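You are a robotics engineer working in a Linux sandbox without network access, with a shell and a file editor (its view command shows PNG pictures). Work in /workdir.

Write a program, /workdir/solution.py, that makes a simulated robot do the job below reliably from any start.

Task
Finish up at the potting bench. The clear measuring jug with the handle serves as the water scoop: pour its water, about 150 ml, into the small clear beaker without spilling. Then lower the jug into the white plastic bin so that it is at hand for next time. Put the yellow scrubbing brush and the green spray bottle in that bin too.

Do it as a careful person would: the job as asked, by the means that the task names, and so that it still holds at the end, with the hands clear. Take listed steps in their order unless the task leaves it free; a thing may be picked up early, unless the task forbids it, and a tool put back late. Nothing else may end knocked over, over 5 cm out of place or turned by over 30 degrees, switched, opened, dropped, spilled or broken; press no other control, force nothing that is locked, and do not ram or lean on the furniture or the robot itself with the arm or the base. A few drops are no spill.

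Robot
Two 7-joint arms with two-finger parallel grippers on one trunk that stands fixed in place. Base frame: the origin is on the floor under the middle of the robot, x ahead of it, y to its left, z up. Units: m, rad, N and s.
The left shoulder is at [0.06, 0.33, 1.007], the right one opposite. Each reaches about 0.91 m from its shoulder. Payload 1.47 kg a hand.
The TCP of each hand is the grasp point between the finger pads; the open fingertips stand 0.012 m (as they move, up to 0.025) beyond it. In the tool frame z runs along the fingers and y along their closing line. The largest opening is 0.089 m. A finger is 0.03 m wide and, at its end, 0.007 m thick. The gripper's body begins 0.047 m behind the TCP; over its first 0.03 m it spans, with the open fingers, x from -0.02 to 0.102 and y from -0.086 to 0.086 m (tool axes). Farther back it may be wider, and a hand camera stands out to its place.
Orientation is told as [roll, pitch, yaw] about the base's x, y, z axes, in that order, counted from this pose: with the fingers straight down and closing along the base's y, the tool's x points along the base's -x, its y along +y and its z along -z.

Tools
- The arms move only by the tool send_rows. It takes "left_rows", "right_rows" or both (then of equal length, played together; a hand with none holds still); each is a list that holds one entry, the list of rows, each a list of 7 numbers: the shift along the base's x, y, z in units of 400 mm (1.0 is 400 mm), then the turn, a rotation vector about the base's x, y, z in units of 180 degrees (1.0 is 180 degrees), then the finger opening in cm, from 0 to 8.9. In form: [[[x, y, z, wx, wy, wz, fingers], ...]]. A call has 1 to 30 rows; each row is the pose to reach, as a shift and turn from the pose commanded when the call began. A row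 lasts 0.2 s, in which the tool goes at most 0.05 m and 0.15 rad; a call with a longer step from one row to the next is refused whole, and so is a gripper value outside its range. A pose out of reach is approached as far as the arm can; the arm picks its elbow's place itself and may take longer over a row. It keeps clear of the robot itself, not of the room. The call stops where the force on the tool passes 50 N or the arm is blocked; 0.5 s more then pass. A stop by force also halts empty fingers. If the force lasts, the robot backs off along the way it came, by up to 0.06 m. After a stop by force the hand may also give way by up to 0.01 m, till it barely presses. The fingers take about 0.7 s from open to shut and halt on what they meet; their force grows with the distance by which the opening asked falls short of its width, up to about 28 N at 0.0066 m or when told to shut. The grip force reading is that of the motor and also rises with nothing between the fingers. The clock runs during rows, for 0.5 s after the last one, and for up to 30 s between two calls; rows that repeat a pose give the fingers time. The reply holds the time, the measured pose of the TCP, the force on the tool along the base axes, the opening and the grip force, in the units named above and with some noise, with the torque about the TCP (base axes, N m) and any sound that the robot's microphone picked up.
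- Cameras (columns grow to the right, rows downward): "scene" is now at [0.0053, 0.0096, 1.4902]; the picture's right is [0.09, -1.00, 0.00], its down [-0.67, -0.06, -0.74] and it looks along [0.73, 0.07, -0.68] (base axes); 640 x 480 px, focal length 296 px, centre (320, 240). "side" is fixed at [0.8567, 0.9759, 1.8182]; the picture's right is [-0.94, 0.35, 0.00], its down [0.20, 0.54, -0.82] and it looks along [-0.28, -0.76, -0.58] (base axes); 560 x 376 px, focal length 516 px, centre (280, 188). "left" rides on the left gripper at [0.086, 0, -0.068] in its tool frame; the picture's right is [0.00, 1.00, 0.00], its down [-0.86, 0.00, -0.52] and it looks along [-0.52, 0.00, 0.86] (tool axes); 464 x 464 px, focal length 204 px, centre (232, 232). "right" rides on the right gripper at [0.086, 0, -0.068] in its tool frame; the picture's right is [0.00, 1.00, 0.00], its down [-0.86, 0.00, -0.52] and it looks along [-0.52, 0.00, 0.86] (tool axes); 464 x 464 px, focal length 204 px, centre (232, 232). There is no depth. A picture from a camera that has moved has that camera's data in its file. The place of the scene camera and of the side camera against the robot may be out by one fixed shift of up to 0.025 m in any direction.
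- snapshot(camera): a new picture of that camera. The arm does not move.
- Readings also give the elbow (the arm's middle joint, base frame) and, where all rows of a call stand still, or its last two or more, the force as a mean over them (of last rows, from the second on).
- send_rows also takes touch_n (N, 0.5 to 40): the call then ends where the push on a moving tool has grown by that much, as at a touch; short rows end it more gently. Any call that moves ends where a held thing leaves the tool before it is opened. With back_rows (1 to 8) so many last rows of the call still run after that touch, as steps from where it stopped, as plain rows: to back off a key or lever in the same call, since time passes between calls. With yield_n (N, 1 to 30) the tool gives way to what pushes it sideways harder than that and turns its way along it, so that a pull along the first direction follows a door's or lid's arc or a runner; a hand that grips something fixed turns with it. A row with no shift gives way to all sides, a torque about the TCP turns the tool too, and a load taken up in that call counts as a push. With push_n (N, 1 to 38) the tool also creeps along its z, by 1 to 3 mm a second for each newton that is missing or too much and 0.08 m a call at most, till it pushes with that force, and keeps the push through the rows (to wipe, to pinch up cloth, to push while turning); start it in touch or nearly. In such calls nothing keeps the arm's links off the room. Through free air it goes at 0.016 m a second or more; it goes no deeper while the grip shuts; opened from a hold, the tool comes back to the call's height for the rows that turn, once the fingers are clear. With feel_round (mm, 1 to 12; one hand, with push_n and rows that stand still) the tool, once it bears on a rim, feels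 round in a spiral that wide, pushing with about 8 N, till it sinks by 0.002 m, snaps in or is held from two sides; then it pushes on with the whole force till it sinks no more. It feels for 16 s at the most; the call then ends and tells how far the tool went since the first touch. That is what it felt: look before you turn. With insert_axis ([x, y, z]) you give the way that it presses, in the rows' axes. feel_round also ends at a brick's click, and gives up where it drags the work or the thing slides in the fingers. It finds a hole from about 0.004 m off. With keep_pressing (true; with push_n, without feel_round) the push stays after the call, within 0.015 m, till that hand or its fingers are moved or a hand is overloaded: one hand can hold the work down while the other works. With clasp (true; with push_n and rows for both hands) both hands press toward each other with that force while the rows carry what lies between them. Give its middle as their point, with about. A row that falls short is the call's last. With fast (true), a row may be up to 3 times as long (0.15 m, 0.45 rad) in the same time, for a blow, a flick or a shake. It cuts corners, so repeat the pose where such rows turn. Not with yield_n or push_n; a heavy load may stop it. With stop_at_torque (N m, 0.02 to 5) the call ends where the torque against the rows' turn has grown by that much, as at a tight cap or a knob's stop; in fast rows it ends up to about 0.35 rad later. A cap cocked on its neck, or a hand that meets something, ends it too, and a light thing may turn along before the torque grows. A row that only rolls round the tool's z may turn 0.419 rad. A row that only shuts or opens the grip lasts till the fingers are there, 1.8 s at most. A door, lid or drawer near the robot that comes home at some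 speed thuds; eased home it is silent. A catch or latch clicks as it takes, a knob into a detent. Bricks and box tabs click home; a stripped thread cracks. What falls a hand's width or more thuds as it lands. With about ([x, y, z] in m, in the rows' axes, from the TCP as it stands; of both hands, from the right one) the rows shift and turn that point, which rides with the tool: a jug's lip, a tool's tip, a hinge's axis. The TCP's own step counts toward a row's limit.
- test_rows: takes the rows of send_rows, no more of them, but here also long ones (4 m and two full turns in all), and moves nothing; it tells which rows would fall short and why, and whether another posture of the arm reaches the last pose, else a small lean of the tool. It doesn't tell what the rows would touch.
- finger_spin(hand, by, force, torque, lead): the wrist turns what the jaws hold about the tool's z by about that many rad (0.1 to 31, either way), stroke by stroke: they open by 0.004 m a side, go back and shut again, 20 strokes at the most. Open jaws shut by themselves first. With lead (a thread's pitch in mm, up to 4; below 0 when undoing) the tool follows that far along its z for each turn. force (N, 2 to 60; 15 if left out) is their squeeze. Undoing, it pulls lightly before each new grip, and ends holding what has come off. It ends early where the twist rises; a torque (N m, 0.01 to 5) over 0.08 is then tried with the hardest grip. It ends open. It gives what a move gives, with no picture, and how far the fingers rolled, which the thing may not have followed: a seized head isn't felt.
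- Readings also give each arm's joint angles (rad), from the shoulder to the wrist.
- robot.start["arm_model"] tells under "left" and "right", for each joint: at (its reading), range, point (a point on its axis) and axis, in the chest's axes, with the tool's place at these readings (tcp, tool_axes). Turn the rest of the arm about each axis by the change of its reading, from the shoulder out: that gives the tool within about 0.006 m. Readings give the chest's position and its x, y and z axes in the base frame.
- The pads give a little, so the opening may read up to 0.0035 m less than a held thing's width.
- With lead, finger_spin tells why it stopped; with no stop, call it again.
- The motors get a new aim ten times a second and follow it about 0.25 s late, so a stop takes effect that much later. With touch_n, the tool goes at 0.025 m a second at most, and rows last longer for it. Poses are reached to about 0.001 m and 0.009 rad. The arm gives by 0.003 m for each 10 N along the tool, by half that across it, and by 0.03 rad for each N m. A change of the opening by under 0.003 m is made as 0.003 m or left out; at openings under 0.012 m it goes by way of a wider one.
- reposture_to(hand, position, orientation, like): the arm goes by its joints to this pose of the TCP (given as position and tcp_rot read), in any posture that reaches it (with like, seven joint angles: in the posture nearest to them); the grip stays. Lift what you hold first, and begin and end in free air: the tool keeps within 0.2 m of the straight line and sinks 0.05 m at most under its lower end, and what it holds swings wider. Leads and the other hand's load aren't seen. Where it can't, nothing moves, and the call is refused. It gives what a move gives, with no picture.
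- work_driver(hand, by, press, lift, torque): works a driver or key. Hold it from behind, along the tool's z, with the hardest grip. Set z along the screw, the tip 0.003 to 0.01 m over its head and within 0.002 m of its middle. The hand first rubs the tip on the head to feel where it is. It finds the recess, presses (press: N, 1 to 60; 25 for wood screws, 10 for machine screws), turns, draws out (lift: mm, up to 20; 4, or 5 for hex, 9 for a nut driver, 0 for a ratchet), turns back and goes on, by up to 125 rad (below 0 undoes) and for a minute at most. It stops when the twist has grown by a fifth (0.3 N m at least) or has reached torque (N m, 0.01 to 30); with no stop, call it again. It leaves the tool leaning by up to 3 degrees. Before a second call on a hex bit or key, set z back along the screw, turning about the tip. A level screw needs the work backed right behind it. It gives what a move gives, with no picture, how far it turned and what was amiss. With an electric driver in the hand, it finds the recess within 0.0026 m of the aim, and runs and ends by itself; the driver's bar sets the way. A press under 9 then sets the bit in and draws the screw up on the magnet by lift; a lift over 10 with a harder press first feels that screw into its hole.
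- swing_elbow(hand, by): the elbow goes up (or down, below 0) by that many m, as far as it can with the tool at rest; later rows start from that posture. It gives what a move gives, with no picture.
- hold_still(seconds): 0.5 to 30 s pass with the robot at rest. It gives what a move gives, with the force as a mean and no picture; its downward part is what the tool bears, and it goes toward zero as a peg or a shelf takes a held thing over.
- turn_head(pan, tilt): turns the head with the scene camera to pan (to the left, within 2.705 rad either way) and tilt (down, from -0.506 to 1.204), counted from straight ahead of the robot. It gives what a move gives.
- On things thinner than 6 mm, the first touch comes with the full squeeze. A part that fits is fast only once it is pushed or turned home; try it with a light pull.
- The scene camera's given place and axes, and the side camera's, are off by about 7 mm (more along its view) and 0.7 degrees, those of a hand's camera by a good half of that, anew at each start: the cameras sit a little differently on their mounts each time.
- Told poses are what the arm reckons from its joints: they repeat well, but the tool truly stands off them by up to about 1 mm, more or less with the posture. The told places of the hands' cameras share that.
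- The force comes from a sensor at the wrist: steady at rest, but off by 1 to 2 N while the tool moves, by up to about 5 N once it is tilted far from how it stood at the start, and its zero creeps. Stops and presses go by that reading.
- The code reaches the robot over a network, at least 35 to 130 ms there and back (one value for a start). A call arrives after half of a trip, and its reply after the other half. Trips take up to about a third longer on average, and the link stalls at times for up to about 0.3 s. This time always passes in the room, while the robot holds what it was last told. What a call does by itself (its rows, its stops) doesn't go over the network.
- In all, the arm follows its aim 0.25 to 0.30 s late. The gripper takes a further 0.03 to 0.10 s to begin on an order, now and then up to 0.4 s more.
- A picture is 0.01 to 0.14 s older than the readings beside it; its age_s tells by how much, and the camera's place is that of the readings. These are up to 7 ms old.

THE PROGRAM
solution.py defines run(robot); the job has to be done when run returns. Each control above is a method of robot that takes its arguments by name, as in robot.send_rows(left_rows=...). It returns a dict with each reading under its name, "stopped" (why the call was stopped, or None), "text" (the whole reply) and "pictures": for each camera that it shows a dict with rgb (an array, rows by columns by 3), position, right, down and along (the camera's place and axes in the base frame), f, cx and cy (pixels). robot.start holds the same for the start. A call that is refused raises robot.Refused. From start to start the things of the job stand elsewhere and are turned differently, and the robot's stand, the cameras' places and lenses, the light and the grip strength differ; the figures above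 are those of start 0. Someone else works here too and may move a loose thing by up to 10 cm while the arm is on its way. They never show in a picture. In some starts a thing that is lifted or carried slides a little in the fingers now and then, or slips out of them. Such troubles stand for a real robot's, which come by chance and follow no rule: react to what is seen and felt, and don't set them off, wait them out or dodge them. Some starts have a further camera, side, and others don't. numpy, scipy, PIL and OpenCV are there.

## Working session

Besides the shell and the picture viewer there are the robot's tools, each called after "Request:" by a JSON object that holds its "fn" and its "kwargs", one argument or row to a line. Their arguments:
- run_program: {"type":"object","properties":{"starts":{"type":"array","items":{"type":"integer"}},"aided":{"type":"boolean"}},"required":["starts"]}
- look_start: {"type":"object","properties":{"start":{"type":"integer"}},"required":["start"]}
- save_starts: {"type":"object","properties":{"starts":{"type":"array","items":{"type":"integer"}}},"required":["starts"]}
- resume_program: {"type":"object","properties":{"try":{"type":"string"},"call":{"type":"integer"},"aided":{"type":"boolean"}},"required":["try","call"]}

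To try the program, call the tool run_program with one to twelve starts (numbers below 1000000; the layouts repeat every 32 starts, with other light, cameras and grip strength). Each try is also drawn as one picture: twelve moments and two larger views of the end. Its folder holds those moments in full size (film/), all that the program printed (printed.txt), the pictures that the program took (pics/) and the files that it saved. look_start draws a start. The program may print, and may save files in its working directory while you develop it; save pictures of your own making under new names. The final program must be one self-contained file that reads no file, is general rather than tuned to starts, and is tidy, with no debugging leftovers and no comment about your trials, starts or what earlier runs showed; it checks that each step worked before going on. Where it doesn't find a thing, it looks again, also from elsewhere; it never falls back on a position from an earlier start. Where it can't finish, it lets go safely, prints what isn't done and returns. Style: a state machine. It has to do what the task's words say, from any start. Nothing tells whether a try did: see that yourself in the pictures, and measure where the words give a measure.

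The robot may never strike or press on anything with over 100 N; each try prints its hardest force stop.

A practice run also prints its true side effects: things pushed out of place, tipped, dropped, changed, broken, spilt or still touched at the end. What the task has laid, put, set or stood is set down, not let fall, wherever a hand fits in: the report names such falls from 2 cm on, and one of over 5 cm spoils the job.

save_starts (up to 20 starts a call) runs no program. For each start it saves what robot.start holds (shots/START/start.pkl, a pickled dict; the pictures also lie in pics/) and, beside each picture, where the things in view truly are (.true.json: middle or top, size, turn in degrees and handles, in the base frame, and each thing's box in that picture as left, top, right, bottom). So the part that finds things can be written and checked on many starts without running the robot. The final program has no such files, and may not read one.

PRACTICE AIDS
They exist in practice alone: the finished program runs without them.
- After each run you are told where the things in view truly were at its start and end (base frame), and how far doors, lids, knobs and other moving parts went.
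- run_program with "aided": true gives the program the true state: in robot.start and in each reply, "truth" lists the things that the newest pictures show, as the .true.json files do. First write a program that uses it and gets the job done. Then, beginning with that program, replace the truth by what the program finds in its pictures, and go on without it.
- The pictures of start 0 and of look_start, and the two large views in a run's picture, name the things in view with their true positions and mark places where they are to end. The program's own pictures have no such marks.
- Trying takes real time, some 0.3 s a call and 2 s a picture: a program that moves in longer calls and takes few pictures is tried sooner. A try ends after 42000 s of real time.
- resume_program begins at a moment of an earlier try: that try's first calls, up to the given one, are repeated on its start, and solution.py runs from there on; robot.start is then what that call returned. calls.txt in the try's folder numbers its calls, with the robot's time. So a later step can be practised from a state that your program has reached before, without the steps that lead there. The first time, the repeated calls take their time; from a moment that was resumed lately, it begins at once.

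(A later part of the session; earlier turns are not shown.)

```bash
cd /workdir && cat src/a_geometry.py
```

```text
"""Potting bench: pour the jug's water into the beaker, then put jug, brush and spray bottle in the bin.

The things are found by fitting their known shapes to the camera pictures. Every move is first played
through on a model of the arm, to keep it within reach and clear of the room. A state machine (Job)
runs the steps, checks each one, and goes back to looking whenever a check fails.
"""
import itertools
from contextlib import suppress
from dataclasses import dataclass, field, replace

import cv2
import numpy as np
from scipy import ndimage
from scipy.spatial.transform import Rotation

BENCH = 0.90          # height of the bench top
BENCH_DEPTH = 0.60
BIN_FLOOR = 0.004     # thickness of the bin's floor
HANDS = ("left", "right")
rad = np.radians


# ---------------------------------------------------------------- poses (4 x 4, in batches)

def shift(x=0.0, y=0.0, z=0.0):
    xyz = np.stack(np.broadcast_arrays(x, y, z), -1)
    out = np.tile(np.eye(4), xyz.shape[:-1] + (1, 1))
    out[..., :3, 3] = xyz
    return out


def turn(vector):
    vector = np.asarray(vector, float)
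    out = np.tile(np.eye(4), vector.shape[:-1] + (1, 1))
    out[..., :3, :3] = Rotation.from_rotvec(vector.reshape(-1, 3)).as_matrix().reshape(vector.shape + (3,))
    return out


def turn_x(angle):
    return turn(np.multiply.outer(angle, (1, 0, 0)))


def turn_y(angle):
    return turn(np.multiply.outer(angle, (0, 1, 0)))


def turn_z(angle):
    return turn(np.multiply.outer(angle, (0, 0, 1)))


def place(x, y, z, yaw=0.0):
    return shift(x, y, z) @ turn_z(yaw)


def invert(pose):
    return np.linalg.inv(pose)


def carry_points(pose, points):
    return points @ np.swapaxes(pose[..., :3, :3], -1, -2) + pose[..., None, :3, 3]


def difference(start, end):
    """The shift and the rotation vector, in base axes, that lead from one pose to another."""
    spin = end[..., :3, :3] @ np.swapaxes(start[..., :3, :3], -1, -2)
    vector = Rotation.from_matrix(spin.reshape(-1, 3, 3)).as_rotvec().reshape(spin.shape[:-1])
    return end[..., :3, 3] - start[..., :3, 3], vector


def advance(start, move, spin):
    out = turn(spin) @ start
    out[..., :3, 3] = start[..., :3, 3] + move
    return out


def has_moved(before, now, distance, angle):
    move, spin = difference(before, now)
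    return length(move) > distance or length(spin) > angle


def yaw_of(pose):
    return np.arctan2(pose[..., 1, 0], pose[..., 0, 0])


def tilt_of(pose):
    return np.arccos(np.clip(pose[..., 2, 2], -1, 1))


def has_fallen(pose):
    return tilt_of(pose) > rad(40)


def wrap(angle):
    return (angle + np.pi) % (2 * np.pi) - np.pi


def length(vector):
    return np.linalg.norm(vector, axis=-1)


def combinations(*values):
    return np.array(list(itertools.product(*values)), float).T


FINGERS_DOWN = turn_y(np.pi)


# ---------------------------------------------------------------- the things' shapes

def ring(z, a, b=None, count=16, x=0.0):
    angle = np.linspace(0, 2 * np.pi, count, endpoint=False)
    return np.c_[x + a * np.cos(angle), (b or a) * np.sin(angle), np.full(count, z)]


def prism(outline, half_width):
    """An outline in the xz plane, drawn out along y."""
    return np.array([(x, side * half_width, z) for x, z in outline for side in (-1, 1)])


def rod(start, end, radius):
    ball = np.vstack([ring(radius * np.sin(a), radius * np.cos(a), count=8) for a in rad([-65, -25, 0, 25, 65])])
    return np.vstack([ball + start, ball + end])


def line(corners, step):
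    """Evenly spaced points along a chain of corners."""
    corners = np.asarray(corners, float)
    run = np.r_[0, np.cumsum(length(np.diff(corners, axis=0)))]
    at = np.linspace(0, run[-1], int(run[-1] / step) + 2)
    return np.stack([np.interp(at, run, column) for column in corners.T], -1)


def thin_out(points, count):
    chosen = [int(np.argmax(length(points - points.mean(0))))]
    distance = length(points - points[chosen[0]])
    while len(chosen) < count:
        chosen.append(int(np.argmax(distance)))
        distance = np.minimum(distance, length(points - points[chosen[-1]]))
    return points[chosen]


def hull_points(parts, count):
    """Points spread over a body that is made of convex parts."""
    between = [(part[:, None] * share + part[None] * (1 - share)).reshape(-1, 3)
               for part in parts for share in (0.25, 0.5)]
    return thin_out(np.vstack(between), count)


@dataclass
class Shape:
    """A kind of thing. Its frame stands in the middle of its foot, z up."""
    label: str
    height: float
    solids: list                                  # for clearance: (middle, half sizes, corner radius)
    points: np.ndarray = None                     # for clearance when it is carried
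    parts: list = field(default_factory=list)     # what it looks like: (colour, corners of a convex part)
    falls: list = field(default_factory=list)     # the attitudes in which it may lie after a fall

    @property
    def middle(self):
        return np.array([[0, 0, self.height / 2]])

    def lowest(self, poses):
        return (poses[..., 2, :3] @ self.points.T).min(-1) + poses[..., 2, 3]

    def lying(self):
        """Its poses after a fall, with its middle over the origin."""
        poses = [attitude @ shift(z=-self.height / 2) for attitude in self.falls]
        return [shift(z=-self.lowest(pose)) @ pose for pose in poses]


JUG_HEIGHT, JUG_RIM, JUG_FOOT = 0.145, 0.0593, 0.0495
JUG_LIP = np.array([-0.0715, 0.0, 0.143])
BEAKER_HEIGHT, BEAKER_RIM = 0.095, 0.0345
BIN_HALF, BIN_HEIGHT = np.array([0.15, 0.18]), 0.10


def jug_rim():
    """The rim, from the lip round to the lip. The handle is at +x."""
    angle = rad(np.linspace(138, 0, 24))
    spout = [JUG_LIP, (-0.0703, 0.005, 0.143), (-0.0660, 0.0125, 0.1435), (-0.056, 0.0255, 0.1445)]
    half = np.vstack([spout, np.c_[JUG_RIM * np.cos(angle), JUG_RIM * np.sin(angle), np.full(24, JUG_HEIGHT)]])
    return np.vstack([half, half[-2::-1] * (1, -1, 1)])


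JUG_HANDLE = np.array([(0.059, 0, 0.131), (0.082, 0, 0.131), (0.092, 0, 0.126), (0.096, 0, 0.115), (0.093, 0, 0.026)])


def jug_shape():
    wall = [ring(z, JUG_FOOT + (JUG_RIM - JUG_FOOT) * z / JUG_HEIGHT) for z in (0, 0.035, 0.07, 0.105)]
    points = np.vstack(wall + [line(jug_rim(), 0.02), line(JUG_HANDLE + (0.005, 0, 0), 0.02)])
    solids = [((0, 0, 0.0725), (0.06, 0.06, 0.0725), 0.06), ((0.015, 0, 0.08), (0.087, 0.012, 0.065), 0.005)]
    falls = [turn_x(side * rad(86)) @ turn_z(-side * rad(26)) for side in (-1, 1)]
    return Shape("jug", JUG_HEIGHT, solids, points, [], falls)


def brush_shape():
    half = [(-0.0815, 0.012), (-0.074, 0.023), (0.038, 0.0315), (0.058, 0.024), (0.0815, 0.004)]
    block = np.array([(x, side * y, z) for x, y in half for side in (-1, 1) for z in (0.022, 0.036)])
    bar = [(-0.066, 0, 0.040), (-0.062, 0, 0.060), (-0.048, 0, 0.072), (0.030, 0, 0.072), (0.046, 0, 0.060),
           (0.054, 0, 0.040)]
    parts = [block] + [rod(a, b, 0.012) for a, b in zip(bar, bar[1:])]
    points = hull_points([np.vstack([block, block * (0.97, 0.95, 0)])] + parts[1:], 70)
    solids = [((0, 0, 0.018), (0.082, 0.032, 0.018), 0.015), ((-0.008, 0, 0.06), (0.072, 0.012, 0.024), 0.01)]
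    return Shape("brush", 0.084, solids, points, [("yellow", part) for part in parts], turn_x(rad([-110, 110])))


def bottle_shape():
    """The nozzle and the trigger are at -x."""
    body = np.vstack([ring(0, 0.038, 0.023), ring(0.008, 0.041, 0.026), ring(0.06, 0.041, 0.026)])
    shoulder = np.vstack([ring(0.07, 0.041, 0.026), ring(0.085, 0.037, 0.024), ring(0.13, 0.0135)])
    neck = np.vstack([ring(0.13, 0.0135), ring(0.152, 0.0135)])
    collar = np.vstack([ring(0.152, 0.0165), ring(0.172, 0.0165), ring(0.186, 0.013)])
    trigger = prism([(-0.034, 0.194), (-0.042, 0.194), (-0.047, 0.168), (-0.045, 0.149), (-0.04, 0.149)], 0.0045)
    nozzle = prism([(-0.057, 0.204), (-0.057, 0.221), (-0.044, 0.221), (-0.044, 0.204)], 0.0085)
    head = prism([(-0.043, 0.224), (0.022, 0.222), (0.033, 0.214), (0.036, 0.187), (-0.015, 0.19),
                  (-0.043, 0.198)], 0.012)
    tail = prism([(0.033, 0.214), (0.041, 0.179), (0.036, 0.177), (0.02, 0.187)], 0.012)
    parts = [("printed", body), ("green", shoulder), ("green", neck), ("orange", collar), ("orange", trigger),
             ("orange", nozzle), ("white", head), ("white", tail)]
    solids = [((0, 0, 0.05), (0.042, 0.027, 0.05), 0.022), ((0, 0, 0.125), (0.028, 0.02, 0.025), 0.018),
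              ((-0.0075, 0, 0.187), (0.05, 0.016, 0.038), 0.005)]
    points = hull_points([part for _, part in parts], 70)
    return Shape("spray bottle", 0.225, solids, points, parts, turn_x(rad([-95, 95])))


def bin_shape():
    (a, b), h = BIN_HALF, BIN_HEIGHT / 2
    walls = [((side * (a - 0.003), 0, h), (0.003, b, h), 0.0) for side in (-1, 1)]
    walls += [((0, side * (b - 0.003), h), (a, 0.003, h), 0.0) for side in (-1, 1)]
    edges = [line([(a, b, z), (-a, b, z), (-a, -b, z), (a, -b, z), (a, b, z)], 0.04) for z in (0, BIN_HEIGHT)]
    return Shape("bin", BIN_HEIGHT, walls, np.vstack(edges), [("white", np.vstack(edges))])


def beaker_shape():
    points = np.vstack([ring(0, BEAKER_RIM), ring(BEAKER_HEIGHT, BEAKER_RIM)])
    solids = [((0, 0, BEAKER_HEIGHT / 2), (0.037, 0.037, BEAKER_HEIGHT / 2), 0.037)]
    return Shape("beaker", BEAKER_HEIGHT, solids, points)


SHAPES = {"bin": bin_shape(), "brush": brush_shape(), "bottle": bottle_shape(), "jug": jug_shape(),
          "beaker": beaker_shape()}


def solids_at(name, pose):
    return [(pose @ shift(*middle), np.array(half), radius) for middle, half, radius in SHAPES[name].solids]


def box_solid(low, high):
    low, high = np.array(low, float), np.array(high, float)
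    return shift(*(low + high) / 2), (high - low) / 2, 0.0


def post_solid(middle, radius, half_height):
    return shift(*middle), np.array([radius, radius, half_height]), radius


def clearance(points, radii, solids, horizon=0.06):
    """The least gap between each set of balls (sets, balls, 3) and the solids, up to the horizon."""
    least = np.full(len(points), horizon, np.float32)
    points = points.astype(np.float32)
    middle = (points.max(1) + points.min(1)) / 2
    spread = length(points.max(1) - middle) + np.max(radii)

    def distance(at, pose, half, radius):
        local = np.abs((at - pose[:3, 3].astype(np.float32)) @ pose[:3, :3].astype(np.float32))
        x, y = local[..., 0] - np.float32(half[0] - radius), local[..., 1] - np.float32(half[1] - radius)
        side = np.hypot(np.maximum(x, 0), np.maximum(y, 0)) + np.minimum(np.maximum(x, y), 0) - np.float32(radius)
        top = local[..., 2] - np.float32(half[2])
        return np.hypot(np.maximum(side, 0), np.maximum(top, 0)) + np.minimum(np.maximum(side, top), 0)

    for solid in solids:
        near = distance(middle, *solid) - spread < least
        if near.any():
            least[near] = np.minimum(least[near], (distance(points[near], *solid) - radii).min(1))
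    return least


@dataclass
class World:
    """What is known of the room: the bench's edges, the things' poses, and patches of low clutter."""
    front: float
    right_end: float
    things: dict
    clutter: list

    @property
    def wall(self):
        return self.front + BENCH_DEPTH

    def bench(self):
        return box_solid((self.front, self.right_end, 0.0), (self.wall, 3.0, BENCH))

    def obstacles(self, without=None):
        solids = [box_solid((self.wall, -3.0, 0.0), (self.wall + 1, 3.0, 3.0))] + self.clutter
        for name, pose in self.things.items():
            if name != without:
                solids += solids_at(name, pose)
        return solids

    def moved(self, name, pose):
        return replace(self, things={**self.things, name: pose})

    def without(self, name):
        return replace(self, things={other: pose for other, pose in self.things.items() if other != name})

    def kind_of(self, name):
        """What a thing counts as when it is gripped."""
        lies = name == "bottle" and name in self.things and has_fallen(self.things[name])
        return "lying bottle" if lies else name

    def within_walls(self, name, poses, leeway=0.0):
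        """Whether the thing, at these poses, reaches below the bin's rim, and only inside the bin."""
        local = carry_points(invert(self.things["bin"]) @ poses, SHAPES[name].points)
        low, inside = local[..., 2] < BIN_HEIGHT, (np.abs(local[..., :2]) < BIN_HALF + leeway).all(-1)
        return low.any(-1) & (inside | ~low).all(-1)

    def in_bin(self, name):
        return name in self.things and bool(self.within_walls(name, self.things[name], 0.012))
```

```bash
cd /workdir && cat src/b_arm.py src/e_body.py
```

```text
# ---------------------------------------------------------------- the arm

def finger_tip(opening):
    """How far the fingers reach beyond the TCP."""
    return 0.026 - 1.7 * opening ** 2


def hand_balls(opening):
    """Balls (x, y, z, radius in the tool frame) that cover the fingers and the gripper's body."""
    y = opening / 2
    balls = [(x, side * (y + 0.005), z, 0.006) for side in (-1, 1) for x in (-0.01, 0.01)
             for z in finger_tip(opening) - np.array([0.004, 0.021, 0.038])]
    for side in (-1, 1):
        balls += [(0, side * (y + 0.014), -0.04, 0.016), (0, side * (y + 0.026), -0.064, 0.017),
                  (0, side * 0.035, -0.09, 0.033)]
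    return np.array(balls)


HALF_OPEN, WIDE_OPEN = 0.056, 0.089
WRIST_BALLS = np.array([(0.086, 0, -0.07, 0.025), (0.06, 0, -0.105, 0.018), (-0.043, 0, -0.11, 0.022),
                        (0, 0, -0.125, 0.052), (0, 0, -0.165, 0.05), (0, 0, -0.205, 0.05), (0, 0, -0.25, 0.06)])
FOREARM = np.array([0.0, 0.075, 0.15, 0.225, 0.3])     # balls on the forearm, counted from the wrist
LINK_RADII = np.r_[WRIST_BALLS[:, 3], 0.065, 0.062, 0.058, 0.055, 0.06, 0.085]
ELBOW_REACH = 0.14                                     # of its housing, which stands out to the side


class Arm:
    """The kinematics of one arm. Joint angles come in batches (count, 7)."""

    def __init__(self, start, hand):
        model, chest = start["arm_model"][hand], np.array(start["chest position"])
        self.hand = hand
        self.outward = 1.0 if hand == "left" else -1.0
        self.zero = np.array(model["at"])
        self.points = np.array(model["point"]) + chest
        self.axes = np.array(model["axis"]) / length(np.array(model["axis"]))[:, None]
        self.tool = shift(*(np.array(model["tcp"]) + chest))
        self.tool[:3, :3] = Rotation.from_matrix(np.array(model["tool_axes"]).T).as_matrix()
        self.cross = [np.cross(np.eye(3), axis) for axis in self.axes]
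        self.shoulder = self.points[0]
        self.forearm_sign = np.sign((self.points[3] - self.points[4]) @ self.axes[4])
        # The limits keep the elbow from locking straight and the hand from folding onto the arm.
        self.low, self.high = np.array(model["range"]).T
        self.low[[3, 5]] = 0.55, -1.3
        self.high[[3, 5]] = 2.95, 2.75

    def forward(self, joints):
        """The tool's pose, and each joint's point and axis."""
        spin, move = np.tile(np.eye(3), (len(joints), 1, 1)), np.zeros((len(joints), 3))
        points, axes = np.empty((2, len(joints), 7, 3))
        angles = (joints - self.zero)[:, :, None, None]
        for i, cross in enumerate(self.cross):
            points[:, i], axes[:, i] = spin @ self.points[i] + move, spin @ self.axes[i]
            spin = spin @ (np.eye(3) + np.sin(angles[:, i]) * cross + (1 - np.cos(angles[:, i])) * (cross @ cross))
            move = points[:, i] - spin @ self.points[i]
        tool = shift(*move.T)
        tool[:, :3, :3] = spin
        return tool @ self.tool, points, axes

    def correction(self, joints, target, damping=1e-5):
        """The least change of the joints that takes the tool to the target, as the robot's control picks it."""
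        tool, points, axes = self.forward(joints)
        move, spin = difference(tool, target)
        error = np.c_[move, 0.3 * spin]
        rates = np.concatenate([np.cross(axes, tool[:, None, :3, 3] - points), 0.3 * axes], 2)
        normal = np.swapaxes(rates, 1, 2) @ rates + damping * np.eye(6)
        return (rates @ np.linalg.solve(normal, error[..., None]))[..., 0], length(error)

    def postures(self, targets, elbows=(-0.7, 0.0, 0.7), wrists=(-1.3, 0.0, 1.3)):
        """Postures that reach the targets: the index of the target, and the joints."""
        index, elbow, wrist = combinations(range(len(targets)), elbows, wrists)
        index = index.astype(int)
        targets = targets[index]
        reach = targets[:, :3, 3] - 0.25 * targets[:, :3, 2] - self.shoulder
        joints = np.tile([0.0, -0.1, 0.0, 1.6, 0.0, 1.1, 0.0], (len(index), 1))
        joints[:, 0] = self.axes[0, 2] * (np.arctan2(reach[:, 1], reach[:, 0]) + elbow)
        joints[:, 2] = -self.axes[0, 2] * elbow
        joints[:, 4] = wrist
        for _ in range(30):
            change, error = self.correction(joints, targets, 1e-3)
            joints += change * np.minimum(1, 0.5 / (np.abs(change).max(1, keepdims=True) + 1e-9))
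            joints[:, 6] = wrap(joints[:, 6])
            joints[:, :6] = np.clip(joints[:, :6], self.low[:6] + 0.1, self.high[:6] - 0.1)
        good = (error < 0.001) & (self.joint_room(joints) > 0.09)
        _, first = np.unique(np.c_[index, np.round(joints / 0.5)][good], axis=0, return_index=True)
        return index[good][first], joints[good][first]

    def joint_room(self, joints):
        return np.minimum(joints - self.low, self.high - joints).min(-1)

    def balls(self, joints):
        """The tool's pose, and the middles of the balls of the links."""
        tool, points, axes = self.forward(joints)
        forearm = points[:, 4, None] + self.forearm_sign * FOREARM[:, None] * axes[:, 4, None]
        links = np.concatenate([carry_points(tool, WRIST_BALLS[:, :3]), forearm, points[:, 3, None]], 1)
        return tool, links

    def solids(self, joints):
        """This arm as an obstacle to the other one."""
        (tool,), (links,) = self.balls(joints[None])
        hand, upper_arm = (tool @ shift(z=-0.02))[:3, 3], (links[-1] + self.shoulder) / 2
        balls = [*zip(links, LINK_RADII), (hand, 0.08), (upper_arm, 0.09)]
        return [post_solid(middle, radius, radius) for middle, radius in balls] + [self.column()]

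    def column(self):
        return post_solid(self.shoulder - (0, 0, 0.1), 0.075, 0.18)

    def trunk(self):
        return [post_solid((0, 0, 1.1), 0.05, 0.5), box_solid((-0.2, -0.5, 0.0), (0.2, 0.5, 0.75))]

    def pose_at(self, x, y, z, heading, lean):
        """A pose of the tool with the camera on top. Positive y and heading lie to the arm's own side."""
        return place(x, self.outward * y, z, self.outward * heading) @ turn_y(-lean) @ turn_x(np.pi)

    def posture_at(self, *where):
        return self.postures(self.pose_at(*where)[None], (0.0,), (0.0,))[1][0]


# ---------------------------------------------------------------- driving the robot

class Trouble(Exception):
    """A step did not go as it should."""


class Body:
    """The robot's controls, with the latest readings."""

    def __init__(self, robot):
        self.robot = robot
        self.readings = dict(robot.start)
        self.arms = {hand: Arm(robot.start, hand) for hand in HANDS}
        self.fingers = {hand: self.width(hand) for hand in HANDS}     # the opening last asked for

    def call(self, control, **arguments):
        try:
            reply = getattr(self.robot, control)(**arguments)
        except self.robot.Refused as refusal:
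            raise Trouble(f"{control} was refused: {refusal}") from refusal
        self.readings.update(reply)
        return reply

    def tool(self, hand):
        pose = shift(*self.readings[hand + "_position"])
        pose[:3, :3] = Rotation.from_euler("xyz", self.readings[hand + "_tcp_rot"]).as_matrix()
        return pose @ FINGERS_DOWN

    def joints(self, hand):
        return np.array(self.readings[hand + "_joint angles"])

    def width(self, hand):
        return self.readings[hand + "_width"]

    def load(self, hand):
        """The downward force on the hand at rest. Only differences at one attitude of the tool mean much."""
        return -self.call("hold_still", seconds=1.0)[hand + "_contact_force"][2]

    def send(self, hand, poses, **options):
        """One call that leads through the poses, a row for each. Returns why it stopped, if it did."""
        move, spin = difference(self.tool(hand), np.array(poses))
        rows = np.c_[move / 0.4, spin / np.pi, np.full(len(poses), min(100 * self.fingers[hand], 8.9))]
        return self.call("send_rows", **{hand + "_rows": [rows.tolist()]}, **options)["stopped"]

    def rows_to(self, hand, route, pace, twist):
        poses, start = [], self.tool(hand)
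        for end in route:
            move, spin = difference(start, end)
            count = int(max(length(move) / pace, length(spin) / twist)) + 1
            poses += [advance(start, move * k / count, spin * k / count) for k in range(1, count + 1)]
            start = end
        return poses

    def follow(self, hand, route, pace=0.03, twist=0.1, **options):
        """Moves in straight lines through the route's poses. Pace (m) and twist (rad) are the steps of a row."""
        poses = self.rows_to(hand, route, pace, twist)
        for part in np.array_split(poses, -(-len(poses) // 29)):
            stopped = self.send(hand, self.rows_to(hand, part[:1], 0.045, 0.14)[-2:] + list(part[1:]), **options)
            if not stopped and has_moved(self.tool(hand), part[-1], 0.004, 0.04):
                stopped = self.send(hand, self.rows_to(hand, part[-1:], pace / 2, twist / 2)[:30], **options)
            if stopped:
                raise Trouble(f"the {hand} hand was stopped: {stopped}")
            if has_moved(self.tool(hand), part[-1], 0.012, 0.08):
                raise Trouble(f"the {hand} hand fell short")

    def lower_until_borne(self, hand, depth):
        """Goes straight down, gently, until something takes the load off the hand or stops it twice at one height."""
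        hanging, lowest, last_touch = self.load(hand), shift(z=-depth) @ self.tool(hand), np.inf
        for _ in range(12):
            stopped = self.send(hand, self.rows_to(hand, [lowest], 0.002, 0.1)[:30], touch_n=3.5)
            if stopped and "blocked" in stopped:
                break
            if stopped:
                self.send(hand, [shift(z=-0.0012) @ self.tool(hand)])
                if hanging - self.load(hand) > 1.5 or last_touch - self.tool(hand)[2, 3] < 0.0008:
                    return
                last_touch = self.tool(hand)[2, 3]
            if self.tool(hand)[2, 3] < lowest[2, 3] + 0.002:
                break
        raise Trouble(f"nothing took the load off the {hand} hand")

    def set_fingers(self, hand, opening):
        self.fingers[hand] = opening
        self.send(hand, [self.tool(hand)])
        self.call("hold_still", seconds=0.5)
        return self.width(hand)

    def swing(self, hand, joints):
        """Goes to a posture by the joints. The robot does not always find its way there at the first attempt."""
        tool = self.arms[hand].forward(joints[None])[0][0]
        angles = Rotation.from_matrix((tool @ invert(FINGERS_DOWN))[:3, :3]).as_euler("xyz")
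        for _ in range(3):
            with suppress(Trouble):
                reply = self.call("reposture_to", hand=hand, position=tool[:3, 3].tolist(),
                                  orientation=angles.tolist(), like=joints.tolist())
                if reply["stopped"] or np.abs(self.joints(hand) - joints).max() < 0.5:
                    break
        if has_moved(self.tool(hand), tool, 0.015, 0.1):
            raise Trouble(f"the {hand} arm did not get to its posture")

    def picture(self, camera):
        return self.call("snapshot", camera=camera)["pictures"][camera]
```

```bash
cd /workdir && sed -n 1,330p src/d_eyes.py
```

```text
# ---------------------------------------------------------------- pictures

# Shades as log(red / green) and log(blue / green), less those of the bench's wood. Gloss makes them paler.
SHADES = {"wood": [(0.03, -0.07), (-0.06, 0.1)], "wall": [(-0.45, 0.07)], "white": [(-0.34, 0.35)],
          "yellow": [(-0.19, -0.48), (-0.23, -0.25), (-0.26, -0.05)], "green": [(-0.97, -0.25), (-0.62, -0.2)],
          "orange": [(0.1, -0.55), (0.14, -1.0), (0.14, -1.5)]}
PALE = {"white": ("white",), "printed": ("white", "yellow", "green", "orange")}
USUAL_WOOD = np.float32([0.43, -0.47, 4.65])


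def sample(image, pixels):
    """The image's values at pixel positions (..., 2); zero outside it."""
    flat = pixels.reshape(-1, 2).astype(np.float32)
    values = cv2.remap(image, np.resize(flat, (len(flat) // 1000 + 1, 1000, 2)), None, cv2.INTER_LINEAR)
    return values.reshape((-1,) + image.shape[2:])[:len(flat)].reshape(pixels.shape[:-1] + image.shape[2:])


def blurred(image, blur):
    return cv2.GaussianBlur(image, (0, 0), blur)


def slope(image, blur):
    return (0.5 + 0.5 * blur) * np.dstack(np.gradient(blurred(image, blur))[::-1])


def fill(image, pixels, value):
    corners = np.round(8 * np.clip(pixels, -3000, 3000)).astype(np.int32)
    cv2.fillConvexPoly(image, cv2.convexHull(corners), value, cv2.LINE_8, 3)


def across(pixels, within):
    """Unit steps in the picture across a curve (..., points, 2), away from a pixel within it."""
    along = np.gradient(pixels, axis=-2)
    normal = along[..., ::-1] * (1, -1) / (length(along)[..., None] + 1e-9)
    return normal * np.sign(np.sum(normal * (pixels - within), -1, keepdims=True))


def bench_grid(xs, ys, z=BENCH):
    return np.stack(np.broadcast_arrays(xs[:, None], ys, z), -1)


def hand_parts(opening):
    """Convex parts that cover the fingers, their links and the gripper's body in a picture."""
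    y, tip = opening / 2, finger_tip(opening)
    finger = [(y - 0.0005, tip), (y + 0.009, tip), (y - 0.0005, tip - 0.04), (y + 0.013, tip - 0.04)]
    link = [(y - 0.0005, tip - 0.033), (y + 0.015, tip - 0.033), (y / 2 + 0.002, -0.055), (0.06, -0.055)]
    parts = [np.array([(x, side * y, z) for x in (-0.0165, 0.0165) for y, z in outline])
             for side in (-1, 1) for outline in (finger, link)]
    return parts + [combinations((-0.03, 0.022), (-0.07, 0.07), (-0.06, -0.045)).T]


@dataclass
class Camera:
    """What has been learnt about a camera."""
    offset: np.ndarray = field(default_factory=lambda: np.zeros(3))     # from its told place, in its own axes
    wood: np.ndarray = None                                             # how it sees the bench


class View:
    """One picture. For a hand's camera, hand is the tool's pose and the opening of the fingers."""

    def __init__(self, picture, camera, hand=None):
        self.camera, self.hand = camera, hand
        self.axes = np.stack([picture[key] for key in ("right", "down", "along")], 1)
        self.told_position = picture["position"]
        self.focal, self.centre = picture["f"], np.array([picture["cx"], picture["cy"]]) - 0.5
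        self.size = picture["rgb"].shape[1::-1]
        red, green, blue = np.moveaxis(np.log(blurred(picture["rgb"].astype(np.float32), 0.6) + 4), -1, 0)
        colours = np.dstack([red - green, blue - green, green])
        self.wood = self.wood_in(colours) if camera.wood is None else camera.wood
        self.colours = colours - self.wood
        red, blue, green = np.moveaxis(self.colours, -1, 0)
        self.apart = {name: np.min([np.hypot(red - a, blue - b) for a, b in shades], 0)
                      for name, shades in SHADES.items()}
        speckle = np.uint8(np.minimum(1000 * length(slope(blue + green, 0.7)), 255))
        self.calm = 1 / (1 + (cv2.medianBlur(speckle, 19)[..., None] / np.float32(20)) ** 2)

    @property
    def position(self):
        return self.told_position + self.axes @ self.camera.offset

    def wood_in(self, colours):
        seen = sample(colours, self.project(bench_grid(np.arange(0.4, 0.9, 0.01), np.arange(-0.6, 0.6, 0.01))))
        seen = seen[(np.abs(seen - USUAL_WOOD) < (0.3, 0.35, 0.7)).all(-1)]
        return np.median(seen, 0) if len(seen) > 200 else USUAL_WOOD

    def project(self, points):
        local = (points - self.position) @ self.axes
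        return self.centre + self.focal * local[..., :2] / np.maximum(local[..., 2:], 0.01)

    def mask(self, bodies):
        """1 where the convex bodies (sets of points) show."""
        image = np.zeros(self.size[::-1], np.float32)
        for points in bodies:
            points = points[(points - self.position) @ self.axes[:, 2] > 0.01]
            if len(points) > 2:
                fill(image, self.project(points), 1)
        return image


def remembered(method):
    """Keeps what the method returns in the memory of its object."""
    def recall(self, key):
        if key not in self.memory:
            self.memory[key] = method(self, key)
        return self.memory[key]
    return recall


class Sight:
    """A view made ready for one search: blind where known things are in the way."""

    def __init__(self, view, world=None, name=None):
        self.view, self.project = view, view.project
        self.memory = {}
        things = {other: pose for other, pose in (world.things if world else {}).items() if other != name}
        covers = [carry_points(things[other], part) for other in things.keys() - {"bin"}
                  for _, part in SHAPES[other].parts]
        if view.hand:
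            covers += [carry_points(view.hand[0], part) for part in hand_parts(view.hand[1])]
        self.open = 1 - view.mask(covers)
        self.plain = 1.0       # zero before a pale background
        if world:
            ys = np.arange(world.right_end, 1.0, 0.04)
            top = bench_grid(np.arange(world.front, world.wall, 0.04), ys).reshape(-1, 3)
            wall = combinations([world.wall], ys - 0.3, np.linspace(BENCH - 0.1, BENCH + 0.2, 8)).T
            self.plain = view.mask([top, wall])
            if "bin" in things:
                self.plain *= 1 - view.mask([carry_points(things["bin"], SHAPES["bin"].points)])

    @remembered
    def evidence(self, colour):
        """Per pixel: 1 for that colour, -1 for the background, and less for what may stand in front."""
        apart, names = self.view.apart, PALE.get(colour, (colour,))
        near, others = (np.min([apart[name] for name in apart if (name in names) == own], 0) for own in (True, False))
        own = np.clip(2 * (others - near) / (others + near), -1, 1)
        background = np.minimum(apart["wood"], apart["wall"]) <= others
        evidence = np.where(background | (own > 0), own, 0.3 * own) * self.open
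        return np.minimum(evidence, self.plain) if colour in PALE else evidence

    @remembered
    def slopes(self, blur):
        """Per pixel, two vectors of length up to 1: toward more veil of clear plastic, and toward the darker.

        A clear wall makes what is behind it greyer; it lightens what is dark and dims what is light.
        """
        def level(vectors, noise):
            return vectors / np.sqrt(blurred(np.sum(vectors ** 2, -1), blur) + noise ** 2)[..., None]

        (red, blue, green), calm = np.moveaxis(self.view.colours, -1, 0), self.view.calm
        way = np.tanh((0.6 - blurred(blue + green, 3)) / 0.2)[..., None]
        slopes = np.dstack([level(slope(blue - red, blur) + 0.7 * way * calm * slope(blue + green, blur), 0.03),
                            level(-calm * slope(green, blur), 0.02)])
        return slopes * cv2.erode(self.open, np.ones((5, 5)))[..., None]


# ---------------------------------------------------------------- how well poses fit a picture

COARSE, MIDDLING, FINE = 0.003, 0.0012, 0.0006      # how far an edge may be off and still count, in m


class Coloured:
    """The look of an opaque thing: the colours within its outline."""
    round, tries, enough, least_seen = False, 36, 0.4, 40

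    def __init__(self, parts):
        self.colours = list(dict.fromkeys(colour for colour, _ in parts))
        self.parts = [corners for _, corners in parts]
        self.labels = [1 + self.colours.index(colour) for colour, _ in parts]
        self.middles = np.array([corners.mean(0) for corners in self.parts])
        self.weights = [{"white": 0.5, "printed": 0.3}.get(colour, 1.0) for colour in self.colours]
        self.spots = [hull_points([0.8 * part + 0.2 * part.mean(0) for own, part in parts if own == colour],
                                  24 // len(self.colours)) for colour in self.colours]

    def rough(self, sight, poses):
        return sum(weight * sample(sight.evidence(colour), sight.project(carry_points(poses, spots))).sum(1)
                   for colour, weight, spots in zip(self.colours, self.weights, self.spots))

    def fit(self, sight, poses, _):
        """For each pose: the evidence for it, and how much there could be."""
        sums = np.zeros((len(poses), 2))
        pixels = [sight.project(carry_points(poses, part)) for part in self.parts]
        far_to_near = np.argsort(-length(carry_points(poses, self.middles) - sight.view.position))
        low = np.clip(np.hstack(pixels).min(1), 0, sight.view.size).astype(int)
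        high = np.clip(np.hstack(pixels).max(1) + 2, 0, sight.view.size).astype(int)
        for k in np.flatnonzero((high > low).all(1)):
            labels = np.zeros((high[k] - low[k])[::-1], np.uint8)
            for part in far_to_near[k]:
                fill(labels, pixels[part][k] - low[k], self.labels[part])
            for label, (colour, weight) in enumerate(zip(self.colours, self.weights), 1):
                seen = sight.evidence(colour)[low[k, 1]:high[k, 1], low[k, 0]:high[k, 0]][labels == label]
                sums[k] += weight * seen.sum(), weight * np.abs(seen).sum()
        return sums


@dataclass
class Curve:
    """A line that shows on a clear thing."""
    points: np.ndarray
    within: float              # the height of a point on the thing's axis that lies on its inner side
    outer: float               # the weight of the edge on its outer side,
    inner: float = 0.0         # and of that on its inner side, if it is a ridge
    half_width: float = 0.0    # of the ridge
    breadth: float = 0.0       # of a flat strap, along y
    dark: bool = False         # a dark line, and not a veil
    upright: bool = False      # only there while the thing is upright


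class Clear:
    """The look of a clear, round vessel: its edges."""
    round, tries, enough, least_seen = True, 150, 0.27, 30

    def __init__(self, foot, rim, height, side_weight, curves):
        self.foot, self.flare, self.height = foot, (rim - foot) / height, height
        self.curves, self.side_weight = curves, side_weight

    def sides(self, sight, poses):
        """The two lines along which the wall turns away from the camera."""
        x, y, z = carry_points(invert(poses), sight.view.position[None])[:, 0].T
        heights = self.height * np.linspace(0.2, 0.9, 6)
        radii = self.foot + self.flare * heights
        grazing = np.arccos(np.clip((self.foot + self.flare * z) / np.hypot(x, y), -1, 1))[:, None]
        for angle in np.arctan2(y, x)[:, None] + [-grazing, grazing]:
            points = np.stack(np.broadcast_arrays(radii * np.cos(angle), radii * np.sin(angle), heights), -1)
            yield Curve(points, self.height / 2, self.side_weight * (grazing > 0))

    def rough(self, sight, poses):
        return self.fit(sight, poses, COARSE)[:, 0]

    def fit(self, sight, poses, leeway):
        """For each pose: the evidence for it, and how much there could be."""
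        view = sight.view
        distance = length(carry_points(poses, np.array([[0, 0, self.height]])).mean((0, 1)) - view.position)
        blur = 0.7 * 1.7 ** round(np.log(np.clip(leeway * view.focal / distance / 0.7, 1, 14)) / np.log(1.7))
        sums = np.zeros((len(poses), 2))
        for curve in [*self.curves, *self.sides(sight, poses)]:
            if curve.upright and tilt_of(poses).mean() > rad(15):
                continue
            points = carry_points(poses, curve.points)
            pixels = view.project(points)
            normal = across(pixels, view.project(carry_points(poses, np.array([[0, 0, curve.within]]))))
            reach = np.hypot(0.9 + 0.6 * blur, curve.half_width * view.focal / length(points - view.position))
            if curve.breadth:
                edge = view.project(carry_points(poses, curve.points + (0, curve.breadth / 2, 0)))
                reach = np.maximum(reach, np.abs(np.sum((edge - pixels) * normal, -1)))
            edges = [(reach, -curve.outer), (-reach, curve.inner)] if curve.inner else [(0 * reach, -curve.outer)]
            for step, weight in edges:
                seen = sample(sight.slopes(blur), pixels + step[..., None] * normal)
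                sums[:, 0] += (weight * np.sum((seen[..., 2:] if curve.dark else seen[..., :2]) * normal, -1)).sum(1)
            sums[:, 1] += (abs(curve.outer + curve.inner) * sample(sight.open, pixels)).sum(1)
        return sums


LOOKS = {name: Coloured(shape.parts) for name, shape in SHAPES.items() if shape.parts}
LOOKS["jug"] = Clear(JUG_FOOT, JUG_RIM, JUG_HEIGHT, 0.5, [
    Curve(line(jug_rim(), 0.008) - (0, 0, 0.001), JUG_HEIGHT, 1.0, 0.6, 0.0014),
    Curve(line(JUG_HANDLE, 0.01), 0.07, 1.0, 1.0, 0.004, breadth=0.02),
    Curve(ring(0.0, JUG_FOOT, count=20), 0.0, 0.5),
    Curve(ring(0.026, 0.0502, count=20), 0.026, 0.8, upright=True)])      # the water
LOOKS["beaker"] = Clear(0.034, 0.034, BEAKER_HEIGHT, 1.0, [
    Curve(ring(BEAKER_HEIGHT - 0.001, 0.034, count=30), BEAKER_HEIGHT, 1.0, 1.0, 0.0008, dark=True),
    Curve(ring(0.0, 0.034, count=16), 0.0, 0.7)])
# Before the white of the bin the jug is too faint to be searched for, but it can be measured where it was put.
JUG_IN_BIN = Clear(JUG_FOOT, JUG_RIM, JUG_HEIGHT, 0.5, [
    Curve(line(jug_rim(), 0.008) - (0, 0, 0.001), JUG_HEIGHT, 1.0),
    Curve(ring(0.004, 0.047, count=30), 0.004, -1.0)])


# ---------------------------------------------------------------- finding things

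# How a held thing may move: downward, across the pads and along their closing line in m, and about the tool's axes
# in rad. A slide counts if it fits the picture better by so many per cent. What is caught by the fingers also tilts.
STILL = np.array([0.0022, 0.0003, 0.0001, 0.0034, 0.016, 0.0034])
SLIDES = {"jug": (np.array([0.01, 0.0015, 0.0003, 0.015, 0.07, 0.015]), 5),
          "brush": (np.array([0.025, 0.003, 0.0003, 0.015, 0.03, 0.015]), 4),
          "bottle": (np.array([0.01, 0.0015, 0.0003, 0.015, 0.015, 0.015]), 6),
          "caught": (np.array([0.02, 0.005, 0.0015, 0.06, 0.5, 0.25]), 10)}


def search(score, spread, rounds, count):
    """The offsets from zero, of about this spread, with the highest score (cross-entropy search)."""
    dice = np.random.default_rng(0)
    best = middle = np.zeros(len(spread))
    scatter = np.diag(np.square(spread))
    for _ in range(rounds):
        tries = np.vstack([best, middle, dice.multivariate_normal(middle, scatter, count)])
        elite = tries[np.argsort(-score(tries), kind="stable")[:count // 6]]
        best, scatter = elite[0], 0.3 * scatter + 0.7 * (elite - middle).T @ (elite - middle) / len(elite)
        middle = elite.mean(0)
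    return best


def mount_offset(views):
    """How far a hand's camera is off its told place, from the outline of the open, black fingertips."""
    def contrast(offsets):
        total = -2 * np.sum((offsets / 0.02) ** 2, 1)
        for view, side in itertools.product(views, (-1, 1)):
            (tool, opening), bright = view.hand, np.exp(view.colours[..., 2])
            y, tip = opening / 2 + 0.0005, 0.0105
            outline = line([(0.015, y + 0.007, -0.004), (0.015, y + 0.007, tip), (0.015, y, tip), (-0.015, y, tip),
                            (-0.015, y, -0.012)], 0.0015)
            points = carry_points(tool, np.vstack([outline, (0.005, y + 0.003, 0.0)]) * (1, side, 1))
            pixels = view.project(points - (offsets @ view.axes.T)[:, None])
            edge, normal = pixels[:, :-1], across(pixels[:, :-1], pixels[:, -1:])
            for reach in (1.0, 3.5):
                step = sample(bright, edge + reach * normal) - sample(bright, edge - reach * normal)
                total += np.tanh(step).sum(1) * (sample(bright, pixels[:, -1]) < 0.5)
        return total
    return search(contrast, (0.003, 0.003, 0.004), 16, 200)


def motions(offsets):
    return shift(*offsets[:, :3].T) @ turn(offsets[:, 3:])


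def grid(xs, ys, yaws=(0.0,)):
    x, y, yaw = combinations(xs, ys, yaws)
    return place(x, y, BENCH, yaw)


class Finder:
    """Fits one thing to a set of views."""

    def __init__(self, name, views, world, look=None):
        self.name, self.shape, self.look, self.world = name, SHAPES[name], look or LOOKS[name], world
        self.sights = [Sight(view, world, name) for view in views]

    def score(self, poses, leeway=FINE):
        return sum(self.look.fit(sight, poses, leeway)[:, 0] for sight in self.sights)
```

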